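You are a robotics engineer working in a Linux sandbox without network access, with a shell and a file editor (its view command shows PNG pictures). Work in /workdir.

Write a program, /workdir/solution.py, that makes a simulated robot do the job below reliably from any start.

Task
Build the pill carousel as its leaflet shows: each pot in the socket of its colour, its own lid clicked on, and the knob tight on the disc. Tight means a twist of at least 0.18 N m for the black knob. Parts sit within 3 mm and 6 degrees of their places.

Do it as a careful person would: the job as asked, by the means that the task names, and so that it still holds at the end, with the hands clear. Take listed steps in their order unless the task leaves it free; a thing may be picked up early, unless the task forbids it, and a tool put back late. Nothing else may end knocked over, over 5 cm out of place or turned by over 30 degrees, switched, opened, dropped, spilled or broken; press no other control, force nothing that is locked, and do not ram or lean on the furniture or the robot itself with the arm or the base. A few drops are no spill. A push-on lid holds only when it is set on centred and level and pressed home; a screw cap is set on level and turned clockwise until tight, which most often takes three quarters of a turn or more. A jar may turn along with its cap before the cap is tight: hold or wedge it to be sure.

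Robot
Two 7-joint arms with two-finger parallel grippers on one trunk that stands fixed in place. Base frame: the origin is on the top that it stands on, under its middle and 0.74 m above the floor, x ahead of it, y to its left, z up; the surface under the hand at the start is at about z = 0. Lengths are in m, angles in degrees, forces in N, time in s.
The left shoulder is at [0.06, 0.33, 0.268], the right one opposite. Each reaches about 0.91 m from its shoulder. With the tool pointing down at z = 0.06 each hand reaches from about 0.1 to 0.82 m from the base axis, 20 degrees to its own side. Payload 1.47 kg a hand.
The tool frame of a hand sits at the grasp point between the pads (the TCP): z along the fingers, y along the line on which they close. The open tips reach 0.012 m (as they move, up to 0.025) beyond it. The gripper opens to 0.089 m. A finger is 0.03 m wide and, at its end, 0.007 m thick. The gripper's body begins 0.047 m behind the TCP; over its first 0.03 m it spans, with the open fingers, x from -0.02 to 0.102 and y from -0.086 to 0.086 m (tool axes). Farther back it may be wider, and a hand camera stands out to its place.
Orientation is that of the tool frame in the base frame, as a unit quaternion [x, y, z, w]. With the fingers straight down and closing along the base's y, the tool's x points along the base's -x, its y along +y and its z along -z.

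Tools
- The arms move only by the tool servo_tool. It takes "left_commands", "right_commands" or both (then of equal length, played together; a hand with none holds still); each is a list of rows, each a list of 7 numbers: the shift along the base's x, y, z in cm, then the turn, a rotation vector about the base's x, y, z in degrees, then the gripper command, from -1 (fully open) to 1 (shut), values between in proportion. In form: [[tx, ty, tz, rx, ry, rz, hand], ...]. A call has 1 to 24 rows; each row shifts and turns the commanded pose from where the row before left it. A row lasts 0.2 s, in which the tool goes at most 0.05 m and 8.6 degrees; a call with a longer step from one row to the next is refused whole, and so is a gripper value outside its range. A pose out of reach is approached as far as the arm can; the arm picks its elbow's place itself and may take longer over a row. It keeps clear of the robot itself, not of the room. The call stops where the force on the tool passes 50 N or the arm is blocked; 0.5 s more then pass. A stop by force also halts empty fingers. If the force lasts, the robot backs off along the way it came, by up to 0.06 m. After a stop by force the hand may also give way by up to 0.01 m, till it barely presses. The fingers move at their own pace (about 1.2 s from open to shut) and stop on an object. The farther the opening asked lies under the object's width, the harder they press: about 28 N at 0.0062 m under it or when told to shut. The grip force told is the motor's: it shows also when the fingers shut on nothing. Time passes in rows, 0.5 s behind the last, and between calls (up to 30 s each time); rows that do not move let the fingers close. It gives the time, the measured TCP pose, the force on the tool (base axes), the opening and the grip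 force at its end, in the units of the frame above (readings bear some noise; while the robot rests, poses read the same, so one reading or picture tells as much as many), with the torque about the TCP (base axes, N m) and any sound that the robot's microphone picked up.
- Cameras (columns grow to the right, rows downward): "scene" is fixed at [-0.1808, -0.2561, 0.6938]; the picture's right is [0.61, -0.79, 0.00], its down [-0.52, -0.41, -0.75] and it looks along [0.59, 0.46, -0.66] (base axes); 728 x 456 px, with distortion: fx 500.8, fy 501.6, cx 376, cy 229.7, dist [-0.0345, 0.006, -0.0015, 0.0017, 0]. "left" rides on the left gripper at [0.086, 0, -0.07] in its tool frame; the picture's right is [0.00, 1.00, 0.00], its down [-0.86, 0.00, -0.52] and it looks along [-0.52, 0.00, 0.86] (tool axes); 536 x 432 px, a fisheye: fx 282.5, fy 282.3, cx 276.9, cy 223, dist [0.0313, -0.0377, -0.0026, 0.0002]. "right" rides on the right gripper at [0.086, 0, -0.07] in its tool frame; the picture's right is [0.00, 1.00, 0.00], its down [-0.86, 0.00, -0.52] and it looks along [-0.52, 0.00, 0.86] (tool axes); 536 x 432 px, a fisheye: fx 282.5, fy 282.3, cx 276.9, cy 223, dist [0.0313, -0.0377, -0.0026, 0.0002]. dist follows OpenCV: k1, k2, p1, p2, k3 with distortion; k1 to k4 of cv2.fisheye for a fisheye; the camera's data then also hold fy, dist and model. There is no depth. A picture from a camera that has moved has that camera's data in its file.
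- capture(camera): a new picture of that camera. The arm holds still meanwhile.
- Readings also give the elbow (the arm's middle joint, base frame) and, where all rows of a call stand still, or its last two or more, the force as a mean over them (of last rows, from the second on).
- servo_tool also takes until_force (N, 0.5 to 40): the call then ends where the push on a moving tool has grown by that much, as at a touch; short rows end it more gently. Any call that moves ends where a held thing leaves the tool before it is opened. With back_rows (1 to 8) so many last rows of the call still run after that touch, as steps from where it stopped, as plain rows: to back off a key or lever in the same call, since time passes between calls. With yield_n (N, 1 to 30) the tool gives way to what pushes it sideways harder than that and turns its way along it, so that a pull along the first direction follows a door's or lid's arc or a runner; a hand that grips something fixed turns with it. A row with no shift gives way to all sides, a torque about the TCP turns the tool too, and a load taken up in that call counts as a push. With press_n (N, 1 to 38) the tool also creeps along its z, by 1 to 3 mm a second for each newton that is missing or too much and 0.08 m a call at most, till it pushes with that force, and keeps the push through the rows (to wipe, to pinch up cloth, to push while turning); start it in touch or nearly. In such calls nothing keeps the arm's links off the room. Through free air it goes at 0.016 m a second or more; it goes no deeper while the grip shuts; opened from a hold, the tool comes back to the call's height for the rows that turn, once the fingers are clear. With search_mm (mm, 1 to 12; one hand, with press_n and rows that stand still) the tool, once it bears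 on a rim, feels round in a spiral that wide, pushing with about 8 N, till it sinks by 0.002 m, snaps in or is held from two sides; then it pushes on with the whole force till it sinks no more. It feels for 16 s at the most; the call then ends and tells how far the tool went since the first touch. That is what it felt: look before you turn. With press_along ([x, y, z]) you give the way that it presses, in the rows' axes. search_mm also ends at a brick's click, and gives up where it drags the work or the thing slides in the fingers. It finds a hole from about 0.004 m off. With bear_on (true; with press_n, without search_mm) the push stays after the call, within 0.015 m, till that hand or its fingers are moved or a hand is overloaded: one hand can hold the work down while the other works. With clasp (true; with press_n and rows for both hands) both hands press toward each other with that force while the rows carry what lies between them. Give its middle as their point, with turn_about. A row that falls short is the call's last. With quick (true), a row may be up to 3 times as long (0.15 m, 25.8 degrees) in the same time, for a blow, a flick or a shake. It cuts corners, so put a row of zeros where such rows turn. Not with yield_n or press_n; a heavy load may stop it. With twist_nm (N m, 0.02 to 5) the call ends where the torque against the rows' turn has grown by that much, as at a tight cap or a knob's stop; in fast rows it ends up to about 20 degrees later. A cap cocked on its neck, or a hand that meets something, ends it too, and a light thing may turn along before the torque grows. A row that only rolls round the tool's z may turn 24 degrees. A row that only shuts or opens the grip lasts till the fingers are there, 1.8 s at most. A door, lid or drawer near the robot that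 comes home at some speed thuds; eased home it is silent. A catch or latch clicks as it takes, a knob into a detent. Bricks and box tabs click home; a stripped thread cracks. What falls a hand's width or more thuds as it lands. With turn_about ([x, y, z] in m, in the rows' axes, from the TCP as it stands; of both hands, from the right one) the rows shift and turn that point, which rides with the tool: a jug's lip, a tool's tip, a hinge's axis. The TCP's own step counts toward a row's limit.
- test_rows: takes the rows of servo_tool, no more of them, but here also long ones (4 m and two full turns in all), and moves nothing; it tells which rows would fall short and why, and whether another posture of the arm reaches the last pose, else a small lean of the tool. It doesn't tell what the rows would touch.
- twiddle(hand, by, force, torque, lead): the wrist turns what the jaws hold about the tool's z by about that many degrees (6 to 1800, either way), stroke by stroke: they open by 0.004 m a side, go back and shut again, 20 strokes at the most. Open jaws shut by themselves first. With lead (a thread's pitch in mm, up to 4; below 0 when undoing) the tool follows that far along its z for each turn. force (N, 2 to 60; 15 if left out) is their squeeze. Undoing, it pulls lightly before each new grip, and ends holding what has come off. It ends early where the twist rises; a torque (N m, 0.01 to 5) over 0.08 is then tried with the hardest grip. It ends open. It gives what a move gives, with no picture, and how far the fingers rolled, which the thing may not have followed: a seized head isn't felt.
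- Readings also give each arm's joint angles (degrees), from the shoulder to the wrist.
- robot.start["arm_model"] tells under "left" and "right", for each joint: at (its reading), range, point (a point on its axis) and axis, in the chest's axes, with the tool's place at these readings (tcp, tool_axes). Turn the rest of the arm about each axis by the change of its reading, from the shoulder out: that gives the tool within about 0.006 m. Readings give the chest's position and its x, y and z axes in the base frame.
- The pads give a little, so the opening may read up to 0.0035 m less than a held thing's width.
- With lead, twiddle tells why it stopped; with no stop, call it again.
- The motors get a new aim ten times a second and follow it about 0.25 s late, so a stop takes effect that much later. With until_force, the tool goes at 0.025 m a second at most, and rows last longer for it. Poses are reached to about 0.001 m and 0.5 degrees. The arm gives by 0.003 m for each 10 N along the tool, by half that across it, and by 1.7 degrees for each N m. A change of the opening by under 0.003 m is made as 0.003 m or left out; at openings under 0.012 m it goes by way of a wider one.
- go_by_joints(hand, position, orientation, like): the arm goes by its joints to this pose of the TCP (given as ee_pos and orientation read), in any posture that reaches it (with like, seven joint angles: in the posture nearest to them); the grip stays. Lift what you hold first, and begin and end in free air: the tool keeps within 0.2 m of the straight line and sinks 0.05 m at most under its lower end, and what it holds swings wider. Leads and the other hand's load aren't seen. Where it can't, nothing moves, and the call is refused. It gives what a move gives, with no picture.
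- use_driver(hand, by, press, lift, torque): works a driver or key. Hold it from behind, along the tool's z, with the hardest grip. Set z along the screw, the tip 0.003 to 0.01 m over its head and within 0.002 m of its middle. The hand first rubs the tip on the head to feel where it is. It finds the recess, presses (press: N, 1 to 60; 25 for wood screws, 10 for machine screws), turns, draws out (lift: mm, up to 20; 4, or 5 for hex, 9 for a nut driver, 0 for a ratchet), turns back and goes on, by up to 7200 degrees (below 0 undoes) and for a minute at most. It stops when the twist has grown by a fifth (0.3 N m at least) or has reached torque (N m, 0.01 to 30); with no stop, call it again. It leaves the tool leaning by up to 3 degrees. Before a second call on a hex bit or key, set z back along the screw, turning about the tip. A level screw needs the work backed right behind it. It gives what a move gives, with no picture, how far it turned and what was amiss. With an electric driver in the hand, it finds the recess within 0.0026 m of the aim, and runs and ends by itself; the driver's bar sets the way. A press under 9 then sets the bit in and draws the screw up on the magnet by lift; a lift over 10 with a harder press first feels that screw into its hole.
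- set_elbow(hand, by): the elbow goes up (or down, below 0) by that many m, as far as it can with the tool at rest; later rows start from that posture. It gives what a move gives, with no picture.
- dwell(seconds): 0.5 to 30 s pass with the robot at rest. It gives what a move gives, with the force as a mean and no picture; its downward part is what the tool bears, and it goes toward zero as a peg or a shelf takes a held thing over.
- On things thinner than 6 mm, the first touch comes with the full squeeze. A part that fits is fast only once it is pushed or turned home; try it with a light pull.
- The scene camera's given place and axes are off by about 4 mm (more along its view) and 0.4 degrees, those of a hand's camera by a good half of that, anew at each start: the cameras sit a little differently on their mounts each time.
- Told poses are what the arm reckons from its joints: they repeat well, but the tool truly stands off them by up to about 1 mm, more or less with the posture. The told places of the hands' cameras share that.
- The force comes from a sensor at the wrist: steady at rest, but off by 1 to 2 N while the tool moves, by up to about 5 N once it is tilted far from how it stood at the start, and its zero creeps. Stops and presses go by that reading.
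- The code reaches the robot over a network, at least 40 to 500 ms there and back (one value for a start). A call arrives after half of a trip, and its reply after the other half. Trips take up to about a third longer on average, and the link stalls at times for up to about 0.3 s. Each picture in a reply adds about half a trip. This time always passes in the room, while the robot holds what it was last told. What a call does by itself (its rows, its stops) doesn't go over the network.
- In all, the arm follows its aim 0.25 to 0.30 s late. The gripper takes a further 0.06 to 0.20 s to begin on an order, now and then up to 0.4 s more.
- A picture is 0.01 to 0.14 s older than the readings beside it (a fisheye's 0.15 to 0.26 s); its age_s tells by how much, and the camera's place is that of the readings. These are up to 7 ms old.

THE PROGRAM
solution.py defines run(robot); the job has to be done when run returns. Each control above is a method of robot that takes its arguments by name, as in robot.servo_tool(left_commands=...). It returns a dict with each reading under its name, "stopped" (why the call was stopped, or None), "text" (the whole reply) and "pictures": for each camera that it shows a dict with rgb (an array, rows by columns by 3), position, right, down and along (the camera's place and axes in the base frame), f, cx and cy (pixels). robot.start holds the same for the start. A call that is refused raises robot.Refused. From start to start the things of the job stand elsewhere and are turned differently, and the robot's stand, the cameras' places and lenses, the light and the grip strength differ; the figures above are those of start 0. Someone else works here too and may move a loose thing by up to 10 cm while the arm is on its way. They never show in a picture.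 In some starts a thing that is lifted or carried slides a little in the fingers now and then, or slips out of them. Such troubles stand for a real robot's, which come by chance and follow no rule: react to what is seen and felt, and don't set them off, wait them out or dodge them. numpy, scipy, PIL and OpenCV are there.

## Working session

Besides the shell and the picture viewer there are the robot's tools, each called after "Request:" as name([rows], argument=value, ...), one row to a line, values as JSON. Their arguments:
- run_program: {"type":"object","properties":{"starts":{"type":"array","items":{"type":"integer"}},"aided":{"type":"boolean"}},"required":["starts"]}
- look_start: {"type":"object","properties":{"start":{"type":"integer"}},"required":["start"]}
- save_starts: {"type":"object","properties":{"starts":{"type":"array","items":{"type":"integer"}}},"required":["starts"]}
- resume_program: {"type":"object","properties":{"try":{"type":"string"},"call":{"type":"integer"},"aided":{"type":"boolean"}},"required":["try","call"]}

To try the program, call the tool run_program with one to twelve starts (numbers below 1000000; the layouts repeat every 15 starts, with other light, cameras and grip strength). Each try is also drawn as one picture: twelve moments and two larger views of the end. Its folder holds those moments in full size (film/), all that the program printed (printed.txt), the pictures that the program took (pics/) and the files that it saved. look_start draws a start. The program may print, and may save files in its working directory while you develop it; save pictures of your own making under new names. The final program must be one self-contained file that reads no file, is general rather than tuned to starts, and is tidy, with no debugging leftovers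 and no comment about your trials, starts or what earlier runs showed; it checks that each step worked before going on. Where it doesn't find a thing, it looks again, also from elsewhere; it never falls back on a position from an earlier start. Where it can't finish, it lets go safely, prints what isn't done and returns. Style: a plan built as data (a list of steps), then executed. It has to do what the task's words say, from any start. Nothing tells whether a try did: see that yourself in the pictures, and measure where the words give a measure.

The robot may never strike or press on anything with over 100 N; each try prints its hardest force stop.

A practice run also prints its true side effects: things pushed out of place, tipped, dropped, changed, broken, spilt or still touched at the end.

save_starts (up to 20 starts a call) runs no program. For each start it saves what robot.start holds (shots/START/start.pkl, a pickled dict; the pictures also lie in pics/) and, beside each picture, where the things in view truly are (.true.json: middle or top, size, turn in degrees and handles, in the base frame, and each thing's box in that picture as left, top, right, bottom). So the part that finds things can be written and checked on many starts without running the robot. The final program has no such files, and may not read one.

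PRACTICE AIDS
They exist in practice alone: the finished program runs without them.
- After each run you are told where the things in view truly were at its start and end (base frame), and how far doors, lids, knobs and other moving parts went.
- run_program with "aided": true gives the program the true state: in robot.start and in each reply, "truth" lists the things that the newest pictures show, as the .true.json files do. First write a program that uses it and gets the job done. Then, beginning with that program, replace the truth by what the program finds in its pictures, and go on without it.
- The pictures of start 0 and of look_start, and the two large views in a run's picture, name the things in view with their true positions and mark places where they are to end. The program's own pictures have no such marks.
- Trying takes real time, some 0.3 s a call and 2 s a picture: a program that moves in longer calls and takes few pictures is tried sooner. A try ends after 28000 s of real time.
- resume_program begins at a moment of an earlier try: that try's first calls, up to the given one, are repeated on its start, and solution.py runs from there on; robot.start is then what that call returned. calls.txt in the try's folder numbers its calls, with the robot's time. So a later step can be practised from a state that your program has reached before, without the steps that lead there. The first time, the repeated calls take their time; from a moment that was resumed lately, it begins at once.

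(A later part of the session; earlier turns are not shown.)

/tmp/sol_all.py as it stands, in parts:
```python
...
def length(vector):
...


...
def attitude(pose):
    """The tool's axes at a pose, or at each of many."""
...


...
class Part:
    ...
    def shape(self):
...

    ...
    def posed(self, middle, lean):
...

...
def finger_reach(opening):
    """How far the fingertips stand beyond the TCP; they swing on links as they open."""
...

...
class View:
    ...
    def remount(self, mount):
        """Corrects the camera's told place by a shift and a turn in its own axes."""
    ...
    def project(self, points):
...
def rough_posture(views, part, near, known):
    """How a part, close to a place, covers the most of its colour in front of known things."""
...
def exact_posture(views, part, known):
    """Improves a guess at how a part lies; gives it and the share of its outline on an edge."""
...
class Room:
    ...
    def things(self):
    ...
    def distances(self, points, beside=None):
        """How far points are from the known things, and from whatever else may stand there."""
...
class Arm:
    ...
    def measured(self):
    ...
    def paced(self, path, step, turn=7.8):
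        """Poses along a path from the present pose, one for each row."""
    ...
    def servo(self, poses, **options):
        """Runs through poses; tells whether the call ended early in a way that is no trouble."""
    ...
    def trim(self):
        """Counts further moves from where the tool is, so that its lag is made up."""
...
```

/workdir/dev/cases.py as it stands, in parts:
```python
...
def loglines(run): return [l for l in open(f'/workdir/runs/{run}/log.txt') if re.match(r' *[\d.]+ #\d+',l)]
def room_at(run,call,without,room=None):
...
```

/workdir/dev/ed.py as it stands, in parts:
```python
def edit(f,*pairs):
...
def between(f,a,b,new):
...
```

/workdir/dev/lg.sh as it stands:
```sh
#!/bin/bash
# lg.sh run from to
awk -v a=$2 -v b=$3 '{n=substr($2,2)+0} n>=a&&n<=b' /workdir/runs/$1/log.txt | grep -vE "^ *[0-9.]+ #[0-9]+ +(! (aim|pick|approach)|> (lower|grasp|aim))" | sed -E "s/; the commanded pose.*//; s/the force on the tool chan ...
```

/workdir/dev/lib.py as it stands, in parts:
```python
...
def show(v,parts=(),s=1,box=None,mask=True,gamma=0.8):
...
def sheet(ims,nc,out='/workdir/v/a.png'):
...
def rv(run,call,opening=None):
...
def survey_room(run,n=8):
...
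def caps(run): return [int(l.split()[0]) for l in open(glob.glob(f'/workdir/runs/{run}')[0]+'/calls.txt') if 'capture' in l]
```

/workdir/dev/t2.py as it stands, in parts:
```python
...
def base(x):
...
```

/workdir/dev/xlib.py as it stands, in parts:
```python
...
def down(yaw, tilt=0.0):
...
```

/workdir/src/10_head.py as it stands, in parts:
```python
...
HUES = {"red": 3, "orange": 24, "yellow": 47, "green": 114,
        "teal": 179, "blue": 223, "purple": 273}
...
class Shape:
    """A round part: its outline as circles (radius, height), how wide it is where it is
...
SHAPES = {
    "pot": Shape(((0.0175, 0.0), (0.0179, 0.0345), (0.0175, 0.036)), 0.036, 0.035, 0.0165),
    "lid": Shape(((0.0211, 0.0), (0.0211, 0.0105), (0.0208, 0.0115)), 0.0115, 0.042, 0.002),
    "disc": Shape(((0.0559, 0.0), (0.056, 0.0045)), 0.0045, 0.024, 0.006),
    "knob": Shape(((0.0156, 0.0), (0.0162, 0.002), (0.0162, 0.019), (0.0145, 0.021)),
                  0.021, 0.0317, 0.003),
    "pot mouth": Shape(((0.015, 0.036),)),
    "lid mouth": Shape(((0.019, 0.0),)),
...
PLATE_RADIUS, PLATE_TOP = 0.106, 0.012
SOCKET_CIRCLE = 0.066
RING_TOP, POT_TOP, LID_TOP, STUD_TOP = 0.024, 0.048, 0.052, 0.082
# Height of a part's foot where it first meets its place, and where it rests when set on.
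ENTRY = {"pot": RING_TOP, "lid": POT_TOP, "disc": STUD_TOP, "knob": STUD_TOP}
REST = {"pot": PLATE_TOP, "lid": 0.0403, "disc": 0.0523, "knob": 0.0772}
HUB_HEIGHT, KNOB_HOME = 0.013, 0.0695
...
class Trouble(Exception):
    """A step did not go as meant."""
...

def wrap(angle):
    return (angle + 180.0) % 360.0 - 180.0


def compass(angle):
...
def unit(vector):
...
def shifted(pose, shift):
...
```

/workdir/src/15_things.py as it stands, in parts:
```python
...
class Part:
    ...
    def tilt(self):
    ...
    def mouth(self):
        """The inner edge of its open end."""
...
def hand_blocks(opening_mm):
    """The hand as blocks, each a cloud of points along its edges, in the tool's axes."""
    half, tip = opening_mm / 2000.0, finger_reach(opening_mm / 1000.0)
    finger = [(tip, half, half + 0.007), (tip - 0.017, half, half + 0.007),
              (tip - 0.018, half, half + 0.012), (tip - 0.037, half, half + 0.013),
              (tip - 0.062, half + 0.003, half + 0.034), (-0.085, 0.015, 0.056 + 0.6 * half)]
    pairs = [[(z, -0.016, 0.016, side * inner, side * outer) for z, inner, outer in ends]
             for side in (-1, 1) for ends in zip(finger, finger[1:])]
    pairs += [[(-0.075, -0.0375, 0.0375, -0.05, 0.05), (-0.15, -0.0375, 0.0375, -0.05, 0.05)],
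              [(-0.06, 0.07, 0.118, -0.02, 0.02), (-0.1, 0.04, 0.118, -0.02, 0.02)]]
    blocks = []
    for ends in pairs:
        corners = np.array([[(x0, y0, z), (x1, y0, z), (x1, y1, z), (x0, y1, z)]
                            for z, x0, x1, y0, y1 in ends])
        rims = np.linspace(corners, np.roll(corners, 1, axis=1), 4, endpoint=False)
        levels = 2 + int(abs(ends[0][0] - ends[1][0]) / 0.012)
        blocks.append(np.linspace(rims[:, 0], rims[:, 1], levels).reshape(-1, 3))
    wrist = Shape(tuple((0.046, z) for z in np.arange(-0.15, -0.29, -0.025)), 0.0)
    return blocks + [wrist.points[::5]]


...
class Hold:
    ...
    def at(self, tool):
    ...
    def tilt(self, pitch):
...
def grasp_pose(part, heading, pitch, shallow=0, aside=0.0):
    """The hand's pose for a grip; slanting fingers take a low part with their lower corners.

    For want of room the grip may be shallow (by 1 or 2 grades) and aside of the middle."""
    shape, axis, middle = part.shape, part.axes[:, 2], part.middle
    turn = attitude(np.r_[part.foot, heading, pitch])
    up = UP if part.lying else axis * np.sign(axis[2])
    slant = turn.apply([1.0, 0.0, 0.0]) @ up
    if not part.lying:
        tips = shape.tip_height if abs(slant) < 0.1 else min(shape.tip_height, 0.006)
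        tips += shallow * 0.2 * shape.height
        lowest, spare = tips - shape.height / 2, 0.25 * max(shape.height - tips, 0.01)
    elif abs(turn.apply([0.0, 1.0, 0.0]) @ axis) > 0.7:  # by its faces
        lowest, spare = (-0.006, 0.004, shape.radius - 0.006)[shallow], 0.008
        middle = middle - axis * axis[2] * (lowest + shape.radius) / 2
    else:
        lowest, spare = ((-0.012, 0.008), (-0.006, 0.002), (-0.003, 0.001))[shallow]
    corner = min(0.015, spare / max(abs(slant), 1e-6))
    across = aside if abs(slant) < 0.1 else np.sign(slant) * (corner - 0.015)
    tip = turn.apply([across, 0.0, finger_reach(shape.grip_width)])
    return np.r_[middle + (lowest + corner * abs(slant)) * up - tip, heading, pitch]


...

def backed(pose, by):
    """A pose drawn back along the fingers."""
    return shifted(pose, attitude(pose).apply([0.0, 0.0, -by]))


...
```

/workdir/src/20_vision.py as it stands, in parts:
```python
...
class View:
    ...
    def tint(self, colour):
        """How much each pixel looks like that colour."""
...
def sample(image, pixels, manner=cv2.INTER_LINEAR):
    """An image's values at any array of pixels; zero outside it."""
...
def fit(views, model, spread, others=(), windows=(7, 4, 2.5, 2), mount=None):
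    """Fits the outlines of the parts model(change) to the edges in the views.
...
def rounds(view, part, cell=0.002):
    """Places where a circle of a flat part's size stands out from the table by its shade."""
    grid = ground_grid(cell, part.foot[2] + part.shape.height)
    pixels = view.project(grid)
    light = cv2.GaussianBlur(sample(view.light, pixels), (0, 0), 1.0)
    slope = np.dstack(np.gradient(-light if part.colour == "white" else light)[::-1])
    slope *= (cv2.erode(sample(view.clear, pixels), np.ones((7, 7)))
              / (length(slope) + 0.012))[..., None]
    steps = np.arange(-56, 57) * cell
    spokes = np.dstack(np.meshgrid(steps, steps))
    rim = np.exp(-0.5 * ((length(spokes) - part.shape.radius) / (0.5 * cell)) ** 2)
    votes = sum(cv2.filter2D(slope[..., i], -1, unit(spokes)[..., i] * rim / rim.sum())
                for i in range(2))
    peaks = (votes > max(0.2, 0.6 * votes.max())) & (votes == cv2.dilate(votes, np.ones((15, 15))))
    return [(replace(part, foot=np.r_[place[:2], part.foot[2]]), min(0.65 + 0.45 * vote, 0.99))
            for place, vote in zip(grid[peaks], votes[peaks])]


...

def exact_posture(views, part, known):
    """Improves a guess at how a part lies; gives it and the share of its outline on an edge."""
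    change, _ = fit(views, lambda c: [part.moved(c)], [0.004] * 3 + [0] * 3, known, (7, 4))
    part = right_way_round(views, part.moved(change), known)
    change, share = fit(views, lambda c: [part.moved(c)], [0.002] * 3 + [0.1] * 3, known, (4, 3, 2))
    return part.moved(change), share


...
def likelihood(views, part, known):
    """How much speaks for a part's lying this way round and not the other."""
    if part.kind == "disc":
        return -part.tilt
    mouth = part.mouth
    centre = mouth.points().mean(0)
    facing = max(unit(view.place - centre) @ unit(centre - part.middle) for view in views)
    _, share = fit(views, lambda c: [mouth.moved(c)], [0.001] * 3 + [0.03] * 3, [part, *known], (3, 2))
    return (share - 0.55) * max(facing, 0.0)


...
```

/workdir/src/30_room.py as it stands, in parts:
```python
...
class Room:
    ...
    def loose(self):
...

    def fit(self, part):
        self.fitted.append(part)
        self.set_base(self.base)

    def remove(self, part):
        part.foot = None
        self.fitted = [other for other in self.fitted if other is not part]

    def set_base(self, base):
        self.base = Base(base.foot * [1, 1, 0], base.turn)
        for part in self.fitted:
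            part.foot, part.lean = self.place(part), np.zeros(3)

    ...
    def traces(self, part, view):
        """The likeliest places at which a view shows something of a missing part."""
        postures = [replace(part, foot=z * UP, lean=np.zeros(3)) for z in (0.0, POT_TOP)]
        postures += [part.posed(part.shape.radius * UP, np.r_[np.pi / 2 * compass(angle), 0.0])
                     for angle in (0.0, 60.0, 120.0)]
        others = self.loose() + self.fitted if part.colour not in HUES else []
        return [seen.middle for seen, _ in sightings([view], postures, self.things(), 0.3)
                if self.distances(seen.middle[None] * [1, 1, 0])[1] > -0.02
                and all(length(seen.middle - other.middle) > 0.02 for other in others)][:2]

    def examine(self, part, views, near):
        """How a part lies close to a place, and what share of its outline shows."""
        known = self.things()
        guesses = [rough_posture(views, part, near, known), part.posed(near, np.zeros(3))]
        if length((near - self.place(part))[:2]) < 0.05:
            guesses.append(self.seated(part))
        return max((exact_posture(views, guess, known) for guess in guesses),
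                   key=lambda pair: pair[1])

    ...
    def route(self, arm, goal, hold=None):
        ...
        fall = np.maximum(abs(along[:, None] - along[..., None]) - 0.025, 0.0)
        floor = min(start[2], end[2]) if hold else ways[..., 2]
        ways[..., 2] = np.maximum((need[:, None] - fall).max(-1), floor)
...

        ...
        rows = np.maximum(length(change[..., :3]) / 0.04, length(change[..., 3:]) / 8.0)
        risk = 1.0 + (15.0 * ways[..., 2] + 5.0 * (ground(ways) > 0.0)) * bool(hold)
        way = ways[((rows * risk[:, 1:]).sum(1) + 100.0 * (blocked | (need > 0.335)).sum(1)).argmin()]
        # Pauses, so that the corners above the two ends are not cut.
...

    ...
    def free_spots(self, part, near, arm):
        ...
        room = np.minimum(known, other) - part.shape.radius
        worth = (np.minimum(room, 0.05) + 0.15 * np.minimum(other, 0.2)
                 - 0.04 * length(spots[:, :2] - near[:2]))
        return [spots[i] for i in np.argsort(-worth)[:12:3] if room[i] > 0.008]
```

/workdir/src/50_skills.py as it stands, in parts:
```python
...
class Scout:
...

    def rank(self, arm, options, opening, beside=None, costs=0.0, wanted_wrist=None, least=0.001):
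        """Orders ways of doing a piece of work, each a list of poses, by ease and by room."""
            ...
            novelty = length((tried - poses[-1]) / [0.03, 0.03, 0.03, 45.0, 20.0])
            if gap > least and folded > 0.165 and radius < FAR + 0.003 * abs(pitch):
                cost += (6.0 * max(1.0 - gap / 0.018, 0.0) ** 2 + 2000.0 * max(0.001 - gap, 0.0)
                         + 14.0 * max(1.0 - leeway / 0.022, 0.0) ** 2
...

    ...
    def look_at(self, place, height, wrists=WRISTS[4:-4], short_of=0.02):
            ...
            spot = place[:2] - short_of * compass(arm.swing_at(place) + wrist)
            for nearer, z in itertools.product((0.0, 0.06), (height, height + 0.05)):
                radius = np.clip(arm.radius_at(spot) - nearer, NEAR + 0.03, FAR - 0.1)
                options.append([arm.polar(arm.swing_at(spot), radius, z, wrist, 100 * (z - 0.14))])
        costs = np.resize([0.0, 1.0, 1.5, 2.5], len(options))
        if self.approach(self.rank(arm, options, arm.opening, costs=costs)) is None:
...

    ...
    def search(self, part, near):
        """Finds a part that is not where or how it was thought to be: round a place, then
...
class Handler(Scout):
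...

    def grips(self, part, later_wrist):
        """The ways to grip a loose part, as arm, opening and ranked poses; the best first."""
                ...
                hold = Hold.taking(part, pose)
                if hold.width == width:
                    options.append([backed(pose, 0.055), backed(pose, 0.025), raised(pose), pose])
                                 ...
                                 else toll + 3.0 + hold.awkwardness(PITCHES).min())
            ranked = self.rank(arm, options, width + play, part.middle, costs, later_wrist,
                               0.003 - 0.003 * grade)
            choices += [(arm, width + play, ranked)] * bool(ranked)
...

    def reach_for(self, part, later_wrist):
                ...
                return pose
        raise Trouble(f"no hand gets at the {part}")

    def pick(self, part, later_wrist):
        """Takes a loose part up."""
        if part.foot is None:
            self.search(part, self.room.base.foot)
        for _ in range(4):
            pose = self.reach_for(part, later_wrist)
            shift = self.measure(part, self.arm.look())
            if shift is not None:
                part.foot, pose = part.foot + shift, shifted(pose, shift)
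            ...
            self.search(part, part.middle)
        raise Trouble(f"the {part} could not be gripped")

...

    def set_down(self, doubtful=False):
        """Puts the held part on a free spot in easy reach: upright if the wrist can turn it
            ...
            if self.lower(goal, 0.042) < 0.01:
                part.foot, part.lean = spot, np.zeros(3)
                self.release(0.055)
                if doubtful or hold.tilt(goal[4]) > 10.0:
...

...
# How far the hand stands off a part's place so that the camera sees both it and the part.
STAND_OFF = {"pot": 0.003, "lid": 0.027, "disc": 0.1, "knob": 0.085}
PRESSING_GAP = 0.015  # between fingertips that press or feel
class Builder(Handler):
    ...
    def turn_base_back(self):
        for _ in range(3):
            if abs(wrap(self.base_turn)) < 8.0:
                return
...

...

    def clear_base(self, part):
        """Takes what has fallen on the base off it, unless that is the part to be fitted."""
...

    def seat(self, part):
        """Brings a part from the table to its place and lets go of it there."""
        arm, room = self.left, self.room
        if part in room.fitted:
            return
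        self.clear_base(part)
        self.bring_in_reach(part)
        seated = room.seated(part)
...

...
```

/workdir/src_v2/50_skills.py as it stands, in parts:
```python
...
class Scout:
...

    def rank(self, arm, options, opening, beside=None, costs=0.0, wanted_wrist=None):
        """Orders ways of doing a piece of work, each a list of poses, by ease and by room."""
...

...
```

View /workdir/v/a.png

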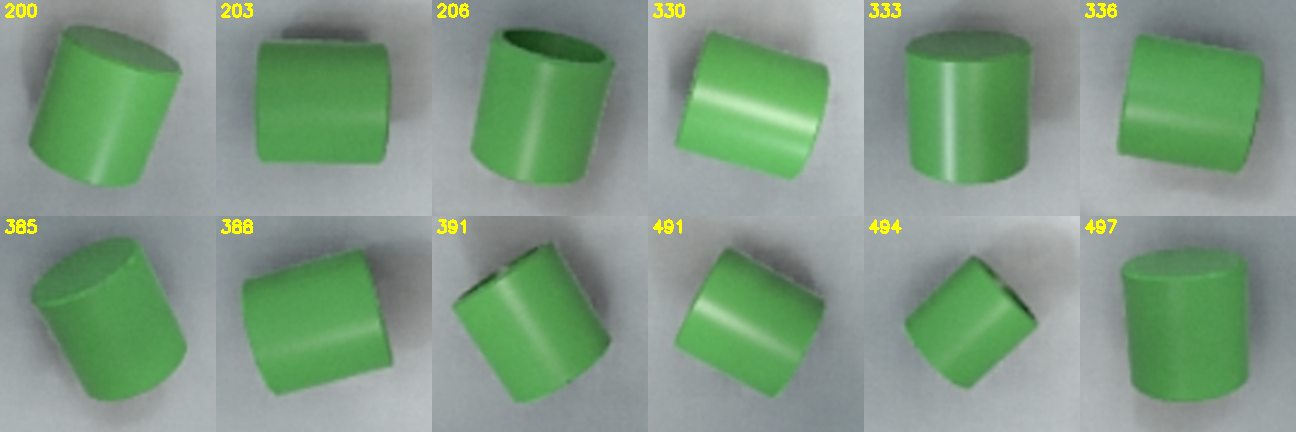

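```bash
cd /workdir/dev; cat > a_tmp.py <<'E'
from cases import *
run='024_start38'
V=[rv(run,c) for c in caps(run)[:14]]
v=V[0]; raw=np.mean([u.raw for u in V],0)
ims=[]
def rect(P,marks):
    px=v.project(v.tool[0]+v.tool[1].apply(P.reshape(-1,3))).reshape(*P.shape[:2],2)
    im=cv2.remap(np.float32(raw),np.float32(px),None,cv2.INTER_CUBIC); return (255*np.clip(im/95,0,1)**.8).astype(np.uint8)
m=[j for j in map(json.loads,open(f'/workdir/runs/{run}/views.jsonl'))][-1]['mount']; v.remount(np.array(m))
half=v.meta['w']/2; tip=finger_reach(v.meta['w']); s=8000
for side in (-1,1):
    y,z=np.meshgrid(np.arange(-.008,.026,1/s),-np.arange(-.008,.05,1/s))
    im=rect(np.dstack([0*y+.015,side*(half+y),tip+z]),0)
    for yy in (0,.005,.01,.015):
        for zz in np.arange(0,.05,.005): cv2.circle(im,(int((yy+.008)*s),int((zz+.008)*s)),2,(0,0,255),-1)
    ims.append(im)
    x,z=np.meshgrid(np.arange(-.021,.021,1/s),-np.arange(-.008,.05,1/s))
    im=rect(np.dstack([x,side*half+0*x,tip+z]),0)
    for xx in np.arange(-.015,.016,.005):
        for zz in (0,.005,.01,.02): cv2.circle(im,(int((xx+.021)*s),int((zz+.008)*s)),2,(0,0,255),-1)
    ims.append(im)
sheet(ims,4)
E
python3 a_tmp.py
```

```text
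(no output)
```

View /workdir/v/a.png

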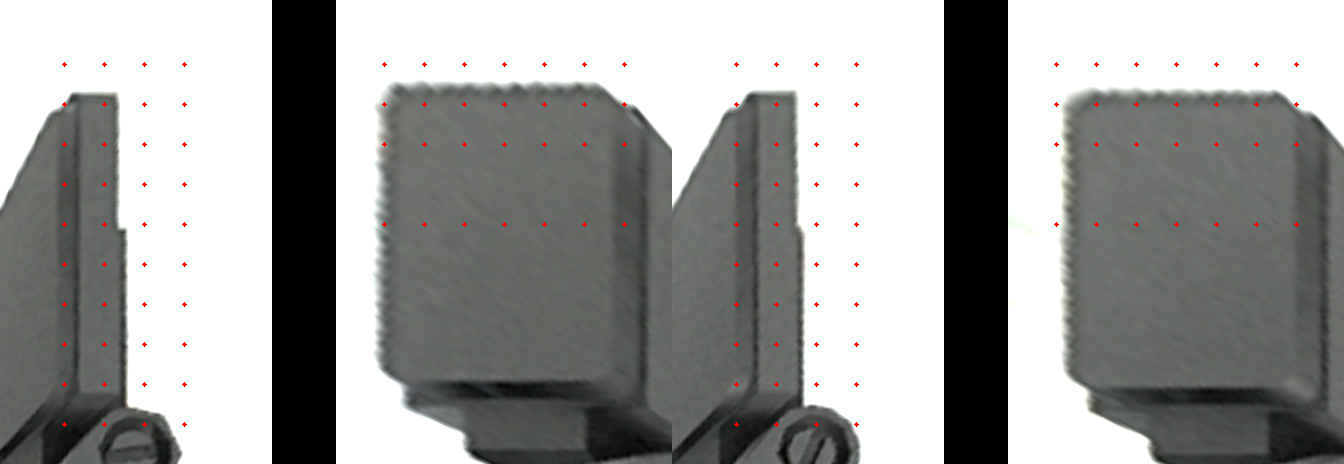

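```bash
cd /workdir/dev; cat > a_tmp.py <<'E'
from cases import *
N=lambda s:[float(x) for x in re.findall(r'-?\d+\.?\d*',s)]
for run in ('024_start38','024_start33','024_start31','023_start43'):
    L=loglines(run); o=[]
    for i,l in enumerate(L):
        if '> grasp' in l and 'until_force' in L[i+1]:
            call=int(l.split()[1][1:]); name=l.split('> grasp ')[1].split('@')[0]
            if 'disc' in name or 'post' in name: continue
            pose=np.array(N(l.split('],[')[-1])); room,part,t=room_at(run,call,name)
            if length(np.array(t[0][:2])-room.base.foot[:2])>0.05: continue
            pose[:3]=N(L[i+1].split('}')[1])[:3]; w=N(L[i+1].split(' w ')[1])[0]; touch='asked' in L[i+1]
            x,d,sd,u=np.meshgrid(np.linspace(-.015,.015,16),np.arange(0,.06,.001),[-1,1],[0,.5,1]); res=None
            for slope in np.arange(0,.9,.03):
                P=np.stack([x,sd*(w/2+u*(.007+slope*d)),finger_reach(w)-d],-1).reshape(-1,3)
                g=room.distances(pose[:3]+attitude(pose).apply(P))[0]
                if g.min()<0: res=(slope,d.ravel()[g.argmin()]); break
            o.append('%d%s %s'%(call,'T' if touch else 'f','%.2f@%.0f'%(res[0],res[1]*1e3) if res else '-'))
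    print(run,'|'.join(o))
E
python3 a_tmp.py
```

```text
Traceback (most recent call last):
  File "/workdir/dev/a_tmp.py", line 9, in <module>
    pose=np.array(N(l.split('],[')[-1])); room,part,t=room_at(run,call,name)
                                                      ~~~~~~~^^^^^^^^^^^^^^^
  File "/workdir/dev/cases.py", line 7, in room_at
    b=[re.findall(r'-?[\d.]+',l.split('True')[1]) for l in log if '< measure_base' in l and 'True' in l][-1]
      ~~~~~~~~~~~~~~~~~~~~~~~~~~~~~~~~~~~~~~~~~~~~~~~~~~~~~~~~~~~~~~~~~~~~~~~~~~~~~~~~~~~~~~~~~~~~~~~~~~^^^^
IndexError: list index out of range
```

```bash
cd /workdir/dev; sed -i "s/if 'disc' in name or 'post' in name: continue/if 'disc' in name or 'post' in name or call<100: continue/" a_tmp.py; python3 a_tmp.py
```

```text
024_start38 237T 0.45@9|263f 0.54@5|355T 0.42@8|381f 0.36@11|634T 0.06@5|660T 0.57@8|686T 0.09@5|712T 0.51@8|738T 0.00@0|767f 0.33@10|986T 0.66@8|1012f 0.33@19|1080T 0.48@28|1099f 0.33@35|1319f 0.72@18
024_start33 234T 0.63@8|260f 0.69@9|382f 0.84@19|611T 0.24@8|637T 0.33@9|666T 0.00@7|692T 0.30@9|719T 0.00@0|746T 0.57@9|812T 0.00@2|837f 0.57@19|1081T 0.63@8|1107f 0.00@0|1128f 0.24@31|1150T 0.00@0
024_start31 225f -|279f -|546f 0.33@32|612f 0.00@0|754T 0.00@4|773T 0.00@0|804T 0.00@0|826T 0.00@0|848T 0.00@1|875T 0.00@0|900T 0.33@2|920T 0.00@0|943T 0.00@0|970T 0.00@0|994T 0.27@2|1014T 0.00@0|1038T 0.00@0|1071T -|1094T 0.00@0|1124T 0.00@0|1144T 0.00@0|1169T 0.54@6|1192T 0.00@0
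023_start43 124f -|184f 0.42@12|275T 0.45@7|294T 0.36@7|314f -|628f 0.63@15|667f -|689f -|713f -|734f -|756f 0.00@40|800f 0.00@0|866f -
```

```bash
cd /workdir; dev/lg.sh 024_start38 1680 1693 210 | cut -c1-200 | tail -12; dev/lg.sh 024_start38 1352 1357 150 | grep servo; cd dev; cat > a_tmp.py <<'E'
from cases import *
run='024_start38'; ims=[]
L=[l for l in loglines(run) if 1590<int(l.split()[1][1:])<1660 and ('< study' in l or '> search' in l)]
for l in L: print(re.sub(' +',' ',l)[:80].strip())
call=int(L[1].split()[1][1:]); cs=[c for c in caps(run) if c<=call][-4:]
room,part,t=room_at(run,call,'grey disc'); V=[rv(run,c) for c in cs]
place=np.array([float(x) for x in L[1].split(',[')[1].split(']')[0].split()])
g=rough_posture(V[1:],part,place,room.things()); print(g.middle,g.tilt)
for g2 in (g,part.posed(np.array([.345,.122,.054]),np.zeros(3))):
    s,sh=exact_posture(V[1:],g2,room.things()); print(s.middle,s.tilt,sh)
sheet([show(v,[g],s=.7,mask=False) for v in V],4)
E
python3 a_tmp.py
```

```text
2997.8 #1687 . capture 
3001.8 #1689 . servo 11 [0.5586,0.4313,0.1897] F [-0.2,0.3,1.0] Tz 0.05 w 0.0886 0.1 ez 0.5481 
3007.5 #1690 . servo 24 {uf: 7.0} [0.6072,0.3852,0.1679] F [-0.1,0.5,1.0] Tz 0.05 w 0.0886 0.1 ez 0.5209 
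3013.1 #1691 . servo 24 {uf: 7.0} [0.6503,0.3328,0.1468] F [-0.3,0.4,0.4] Tz 0.04 w 0.0886 0.2 ez 0.4911 
3015.4 #1692 . servo 7 {uf: 7.0} [0.6586,0.3207,0.142] F [-0.5,0.4,0.4] Tz 0.05 w 0.0886 0.1 ez 0.4859 stopped in row 7 : TOUCH
3017.1 #1693 . servo 4 [0.6492,0.337,0.146] F [-0.2,-0.2,0.3] Tz 0.05 w 0.0886 0.1 ez 0.4921 
3017.1 #1693 ! study Trouble("something is in the hand's way")
3017.1 #1693 ! search Trouble("something is in the hand's way")
3017.1 #1693 ! recover Trouble("something is in the hand's way")
3017.1 #1693 > seat grey disc@None
3017.1 #1693 > pick grey disc@None,0.0000
3017.1 #1693 > search grey disc@None,[ 0.3573 0.1857 -0. ]
2404.6 #1352 . servo 18 {uf: 4.0} [0.272,0.036,0.0354] F [-0.3,0.8,1.1] Tz 0.07 w 0.0416 27.0 ez 0.522 stopped in row 17 : TOUCH
2406.0 #1353 . servo 1 [0.2719,0.0359,0.0353] F [-0.4,0.4,0.6] Tz 0.07 w 0.0514 0.1 ez 0.522 
2407.9 #1354 . servo 5 [0.3025,0.0293,0.081] F [-0.4,0.8,0.8] Tz 0.1 w 0.0514 0.1 ez 0.526 
2411.1 #1356 . servo 10 [0.2306,0.0441,0.2197] F [-0.4,0.5,0.2] Tz 0.04 w 0.0514 0.1 ez 0.543 
2412.9 #1357 . servo 1 [0.2303,0.0445,0.2196] F [-0.2,0.4,0.1] Tz 0.03 w 0.0886 0.1 ez 0.5431 
2843.8 #1597 > search grey disc@None,[0.3426 0.1399 0.1195]
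2860.6 #1610 < study grey disc@None,[0.392 0.264 0.0022] = False TRUE ([0.345, 0
2873.6 #1619 < study grey disc@None,[0.354 0.178 0.0503] = False TRUE ([0.345, 0
2887.0 #1628 < study grey disc@None,[0.3426 0.1399 0.02 ] = False TRUE ([0.345,
2908.6 #1641 < study grey disc@None,[0.146 0.082 0.0503] = False TRUE ([0.345, 0
2921.7 #1650 < study grey disc@None,[0.304 0.114 0.0503] = False TRUE ([0.345, 0
[0.3968 0.2293 0.0559] 88.43758369016807
[0.3976 0.2292 0.0582] 87.92297038057062 0.12380952380952381
[0.345  0.1213 0.0536] 0.3525884136074296 0.8146341463414634
```

View /workdir/v/a.png

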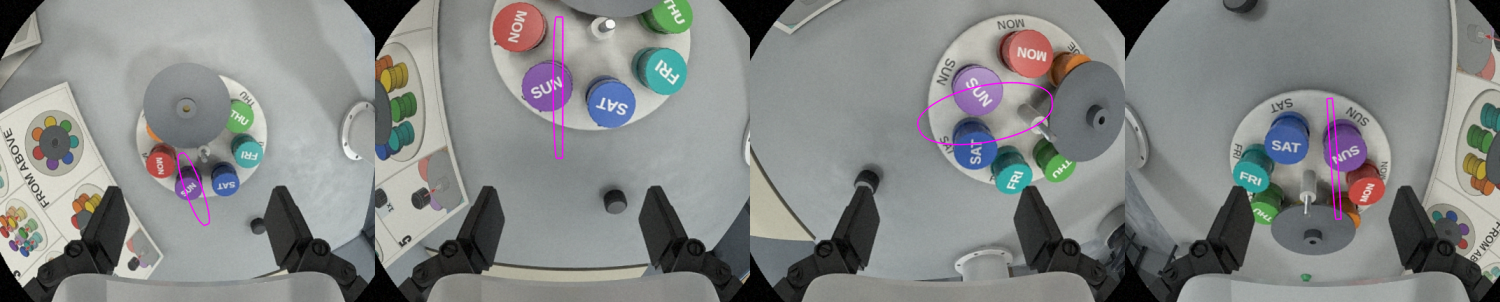

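```bash
cd /workdir/dev && cat > a_tmp.py <<'E'
from ed import *
edit('10_head.py',
('''    "pot mouth"''','''    "closed pot": Shape(((0.0175, 0.0), (0.0211, 0.0275), (0.0211, 0.038), (0.0208, 0.039)),
                        0.039, 0.042, 0.027),
    "pot mouth"'''),
('''ENTRY = {"pot": RING_TOP, "lid"''','''ENTRY = {"pot": RING_TOP, "closed pot": RING_TOP, "lid"'''),
('''REST = {"pot": PLATE_TOP, ''','''REST = {"pot": PLATE_TOP, "closed pot": PLATE_TOP, '''),
('''def wrap(angle)''','''class NoGrip(Trouble):
    """The fingers do not get round a part."""


def wrap(angle)'''))
edit('15_things.py',
('''(tip - 0.017, half, half + 0.007),
              (tip - 0.018, half, half + 0.012),''','''(tip - 0.007, half, half + 0.007),
              (tip - 0.008, half, half + 0.012),'''),
('''    corner = min(0.015, spare / max(abs(slant), 1e-6))
''','''    if abs(slant) >= 0.1:  # the fingers' corners are cut off
        lowest = min(lowest, (shape.radius - 0.003 if part.lying else shape.height / 2) - 0.0095)
    corner = min(0.015, spare / max(abs(slant), 1e-6))
'''),
('''def backed(pose''','''def span(part, pose):
    """How wide the fingers must be open to pass a part on their way to a pose."""
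    _, y, z = attitude(pose).inv().apply(part.points() - pose[:3]).T
    return 2.0 * abs(y[z < finger_reach(part.shape.grip_width)]).max(initial=0.0)


def backed(pose'''))
edit('20_vision.py',
('''def exact_posture(''','''def rim_posture(views, part, near):
    """How a flat part, close to a place, best lays its rim along the edges of its shade."""
    rim = np.r_[part.shape.radius * compass(np.arange(0.0, 360.0, 12.0)).T, np.zeros((1, 30))]
    slopes = [np.dstack(np.gradient(cv2.GaussianBlur(view.tint(part.colour), (0, 0), 1.5))[::-1])
              for view in views]
    slopes = [slope * (view.clear / (length(slope) + 0.01))[..., None]
              for view, slope in zip(views, slopes)]
    chance, extent = np.random.default_rng(0), np.array([0.06, 0.06, 0.04, 0.7, 0.7])
    guesses = np.r_[near[:2], 0.04, 0.0, 0.0] + extent * chance.uniform(-1.0, 1.0, (40000, 5))
    for blur in (5.0, 3.5, 2.5, 1.5, 1.0):
        axes = Rotation.from_rotvec(np.insert(guesses[:, 3:], 2, 0.0, axis=1)).as_matrix()
        points, worth = guesses[:, None, :3] + (axes @ rim).transpose(0, 2, 1), 0.0
        for view, slope in zip(views, slopes):
            pixels = view.project(points)
            inward = unit(pixels.mean(1, keepdims=True) - pixels)
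            worth += (sample(cv2.GaussianBlur(slope, (0, 0), blur), pixels) * inward).sum((1, 2))
        best = guesses[np.argsort(-worth * (points[..., 2].min(1) > -0.006))[:200]]
        guesses = np.repeat(best, 40, axis=0) + 0.014 * blur * chance.normal(0.0, extent, (8000, 5))
    return part.posed(best[0, :3], np.r_[best[0, 3:], 0.0])


def exact_posture('''),
('''    if part.kind == "disc":
        return -part.tilt''','''    if part.mouth.kind not in SHAPES:
        return -part.tilt'''),
('''    light = cv2.GaussianBlur(sample(view.light, pixels), (0, 0), 1.0)
''','''    light = view.light + 2.0 * view.saturation * (part.foot[2] > 0.0)  # or from lids, by its grey
    light = cv2.GaussianBlur(sample(light, pixels), (0, 0), 1.0)
'''))
edit('30_room.py',
('''        guesses = [rough_posture(views, part, near, known), part.posed(near, np.zeros(3))]
''','''        guesses = [rim_posture(views, part, near) if part.kind == "disc"
                   else rough_posture(views, part, near, known), part.posed(near, np.zeros(3))]
'''),
('for z in (0.0, POT_TOP)]','for z in (0.0, LID_TOP)]'),
('[1] > -0.02\n','[1] > -0.008\n'),
('''    def fit(self, part):
        self.fitted.append(part)
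''','''    def fit(self, part):
        if part.kind == "closed pot":
            part.kind = "pot"
            self.fitted.append(self.parts["lid", part.colour])
        self.fitted.append(part)
'''),
('''    def set_base(self, base):''','''    def loosen(self, pot):
        """Counts a fitted pot as loose again, in one piece with its lid if it has that on."""
        lid = self.parts["lid", pot.colour]
        self.fitted.remove(pot)
        if lid in self.fitted:
            self.remove(lid)
            pot.kind = "closed pot"

    def set_base(self, base):'''),
('''        risk = 1.0 + (15.0 * ways[..., 2] + 5.0 * (ground(ways) > 0.0)) * bool(hold)
''','''        risk = np.ones(ways.shape[:2])
        if hold:
            among_pots = length(ways[..., :2] - self.base.foot[:2]) < SOCKET_CIRCLE - 0.008
            risk += 15.0 * ways[..., 2] + 5.0 * (ground(ways) > 0.0) + 10.0 * among_pots
'''),
('''0.15 * np.minimum(other, 0.2)
                 - 0.04''','''0.1 * np.minimum(other, 0.2) + 0.2 * np.minimum(reach, 0.32)
                 - 0.04'''))
edit('50_skills.py',
('''beside=None, costs=0.0, wanted_wrist=None, least=0.001):''','''beside=None, costs=0.0, wanted_wrist=None):'''),
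('if gap > least and folded','if gap > 0.0005 and folded'),
(' + 2000.0 * max(0.001 - gap, 0.0)',''),
('''later_wrist,
                               0.003 - 0.003 * grade)''','later_wrist)'),
('''                if hold.width == width:''','''                if hold.width == width and span(part, pose) < width + play - 0.004:'''),
('''            ranked = self.rank(arm, options, width + play''','''            ranked = options and self.rank(arm, options, width + play'''),
('''            for nearer, z in itertools.product((0.0, 0.06), (height, height + 0.05)):''',
 '''            for nearer, z in itertools.product((0.0, 0.06), (height, height + 0.05, 0.32)):'''),
('np.resize([0.0, 1.0, 1.5, 2.5], len(options))','np.resize([0.0, 1.0, 7.0, 1.5, 2.5, 7.5], len(options))'),
('raise Trouble(f"no hand gets at','raise NoGrip(f"no hand gets at'),
('raise Trouble(f"the {part} could not be gripped")','raise NoGrip(f"the {part} could not be gripped")'),
('''        if part.foot is None:
            self.search(part, self.room.base.foot)
        for _ in range(4):
            pose = self.reach_for''','''        for _ in range(3):
            pose = self.reach_for'''),
('STAND_OFF = {"pot": 0.003,','STAND_OFF = {"pot": 0.003, "closed pot": 0.012,'),
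('''        if part in room.fitted:
            return
        self.clear_base(part)
''','''        if part.foot is None:
            self.search(part, room.base.foot)
        if part in room.fitted:
            return
        self.clear_base()
'''),
('''                part.foot, part.lean = spot, np.zeros(3)
''','''                if part.kind == "lid" and 60.0 < hold.tilt(goal[4]) < 110.0 and not hold.axis[1]:
                    self.tip_over()
                part.foot, part.lean = spot, np.zeros(3)
'''),
('''    def set_down(self''','''    def tip_over(self):
        """Draws a lid that stands on its edge along the table, so that it turns in the fingers
        and will fall mouth down."""
        arm = self.arm
        way = -0.02 * unit(self.hold.at(arm.measured()).axes[:, 2] * [1, 1, 0])
        arm.servo(arm.paced([arm.pose, arm.pose, shifted(arm.pose, way)], 0.002),
                  press_n=10.0, press_along=[0.0, 0.0, -1.0])
        arm.trim()

    def set_down(self'''))
between('50_skills.py','    def clear_base','    def seat(','''    def clear_base(self):
        """Takes what has fallen on the base off it; pots that hem it in stand aside meanwhile."""
        room, aside = self.room, []
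        for part in room.loose():
            while length((part.middle - room.base.foot)[:2]) < PLATE_RADIUS:
                try:
                    self.pick(part, None)
                except NoGrip:
                    pots = [pot for pot in room.fitted if pot.kind == "pot"]
                    if not pots or part.colour not in HUES or len(aside) > 3:
                        raise
                    aside.append(min(pots, key=lambda pot: length(pot.middle - part.middle)))
                    room.loosen(aside[-1])
                    self.pick(aside[-1], None)
                self.set_down()
        for pot in aside:
            self.seat(pot)

''')
E
python3 a_tmp.py && (python3 reg.py '0[12][0-7]_start*' disc 2>&1 | sed -E 's/ +/ /g; s/\. / /g; s/\.\]/]/; s/share //; s/tilt //; s/grey disc //' | paste -sd'|' & python3 tight.py | sed -E 's/ c[0-9]+ [0-9]+s//g; s/ z[0-9]+//g; s/ l w/ w/g' > /tmp/t.txt; wait; cat /tmp/t.txt)
cat > a_tmp.py <<'E'
from cases import *
run='024_start38'
L=[l for l in loglines(run) if 1590<int(l.split()[1][1:])<1660 and '< study' in l]
B,_=survey_room(run)
for l in L:
    call=int(l.split()[1][1:]); cs=[c for c in caps(run) if c<=call][-4:]
    room,part,t=room_at(run,call,'grey disc'); V=[rv(run,c) for c in cs]; room.leeway=B.room.leeway
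    place=np.array([float(x) for x in l.split(',[')[1].split(']')[0].split()]); t0=time.time()
    s,sh=room.examine(part,V[1:],place); print(place,s.middle,round(s.tilt),round(sh,2),round(time.time()-t0,1),room.traces(part,V[0]))
E
python3 a_tmp.py
```

```text
01712 610 1 off 1 0.99 [0 0 1] 0 0|0173 384 1 off 1 0.87 [ 0 -0 0] 1 0|02024 403 0 off 1 0.82 [-0 1 -0] 0 0|02024 415 0 off 386 0.30 [-111 -307 33] 17 0|02024 424 0 off 347 0.31 [-114 -306 30] 23 0|02024 441 0 off 296 0.24 [-106 -309 33] 5 0|02024 506 1 off 2 0.91 [-0 1 -0] 0 0|02238 617 0 off 16 0.88 [ 0 -0 0] 0 0|02238 629 0 off 250 0.15 [-270 -73 17] 44 0|02238 638 0 off 64 0.87 [ 0 -0 0] 0 0|02238 650 0 off 42 0.92 [ 0 -0 0] 0 0|02438 1570 1 off 1 0.65 [ 1 -1 1] 7 7|02438 1610 0 off 150 0.20 [-1 84 14] 51 0|02438 1619 0 off 57 0.85 [ 0 -1 0] 0 0|02438 1628 0 off 18 0.82 [-0 -0 0] 0 0|02438 1641 0 off 203 0.10 [-238 -34 5] 59 0
43 pot r27 t90: w36+22 p45 g1|33 lid r37 t110: NONE|0 pot r28 t0: w35+22 p-0 g5|1 lid r30 t89: NONE|2 pot r27 t90: w35+10 p-30 g2|3 lid r21 t90: w42+6 p0 g5|4 pot r31 t11: w35+22 p9 g5|5 lid r29 t39: NONE|6 pot r27 t90: w36+10 p-30 g2|7 lid r27 t49: NONE|8 pot r34 t112: w35+22 p-30 g1|9 lid r39 t85: NONE|10 pot r33 t88: w36+22 p15 g5|11 lid r27 t55: NONE|12 pot r29 t0: w35+6 p-0 g5|13 lid r30 t34: NONE|14 pot r31 t86: w35+6 p0 g1|15 lid r28 t49: w42+6 p45 g2|16 pot r33 t71: w35+22 p-15 g1|17 lid r26 t90: w42+10 p0 g1|18 pot r28 t90: w36+10 p-30 g1|19 lid r27 t47: r w42+10 p45 g1|20 pot r29 t0: w35+22 p0 g5|21 lid r30 t90: w12+6 p0 g3|22 pot r31 t0: w35+22 p-0 g7|23 lid r30 t29: NONE|24 pot r29 t53: NONE|25 lid r27 t49: w42+10 p60 g3|26 pot r31 t25: w35+6 p22 g1|27 lid r26 t90: w12+6 p0 g1|28 pot r34 t42: w35+22 p0 g6|29 lid r29 t48: NONE|30 pot r31 t29: w35+10 p-23 g1|31 lid r29 t42: w42+6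 p60 g1|32 pot r27 t85: w36+22 p30 g1|33 lid r30 t90: NONE|34 pot r26 t84: w36+22 p0 g4|35 lid r24 t91: w42+6 p30 g2|36 pot r29 t1: w35+22 p0 g6|37 lid r31 t25: w42+10 p0 g1|38 pot r34 t69: w35+22 p45 g1|39 lid r28 t41: NONE|40 pot r29 t0: w35+22 p0 g5|41 lid r27 t110: w42+6 p60 g4|42 pot r33 t27: w35+10 p-23 g4|43 lid r30 t91: NONE|44 pot r29 t89: r w35+22 p60 g2|45 lid r27 t90: w42+10 p0 g1|46 pot r27 t90: w36+22 p-15 g5|47 lid r31 t90: NONE|48 pot r28 t85: w36+22 p60 g1|49 lid r29 t39: w42+10 p60 g1|[0.392  0.264  0.0022] [0.3441 0.2056 0.0677] 51 0.2 1.2 [array([0.392 , 0.264 , 0.0022]), array([0.406 , 0.178 , 0.0022])]
[0.354  0.178  0.0503] [0.345  0.1214 0.0535] 0 0.85 1.2 [array([0.324 , 0.256 , 0.0022]), array([0.39  , 0.258 , 0.0022])]
[0.3426 0.1399 0.02  ] [0.3449 0.1216 0.0539] 0 0.82 1.3 [array([0.398 , 0.262 , 0.0022]), array([0.346 , 0.162 , 0.0542])]
[0.146  0.082  0.0503] [0.1066 0.0883 0.0583] 59 0.1 1.3 [array([0.156 , 0.108 , 0.0022]), array([0.34  , 0.126 , 0.0022])]
[0.304  0.114  0.0503] [0.345  0.1215 0.0537] 0 0.89 1.2 [array([0.112 , 0.074 , 0.0542]), array([-0.008 ,  0.29  ,  0.0542])]
```

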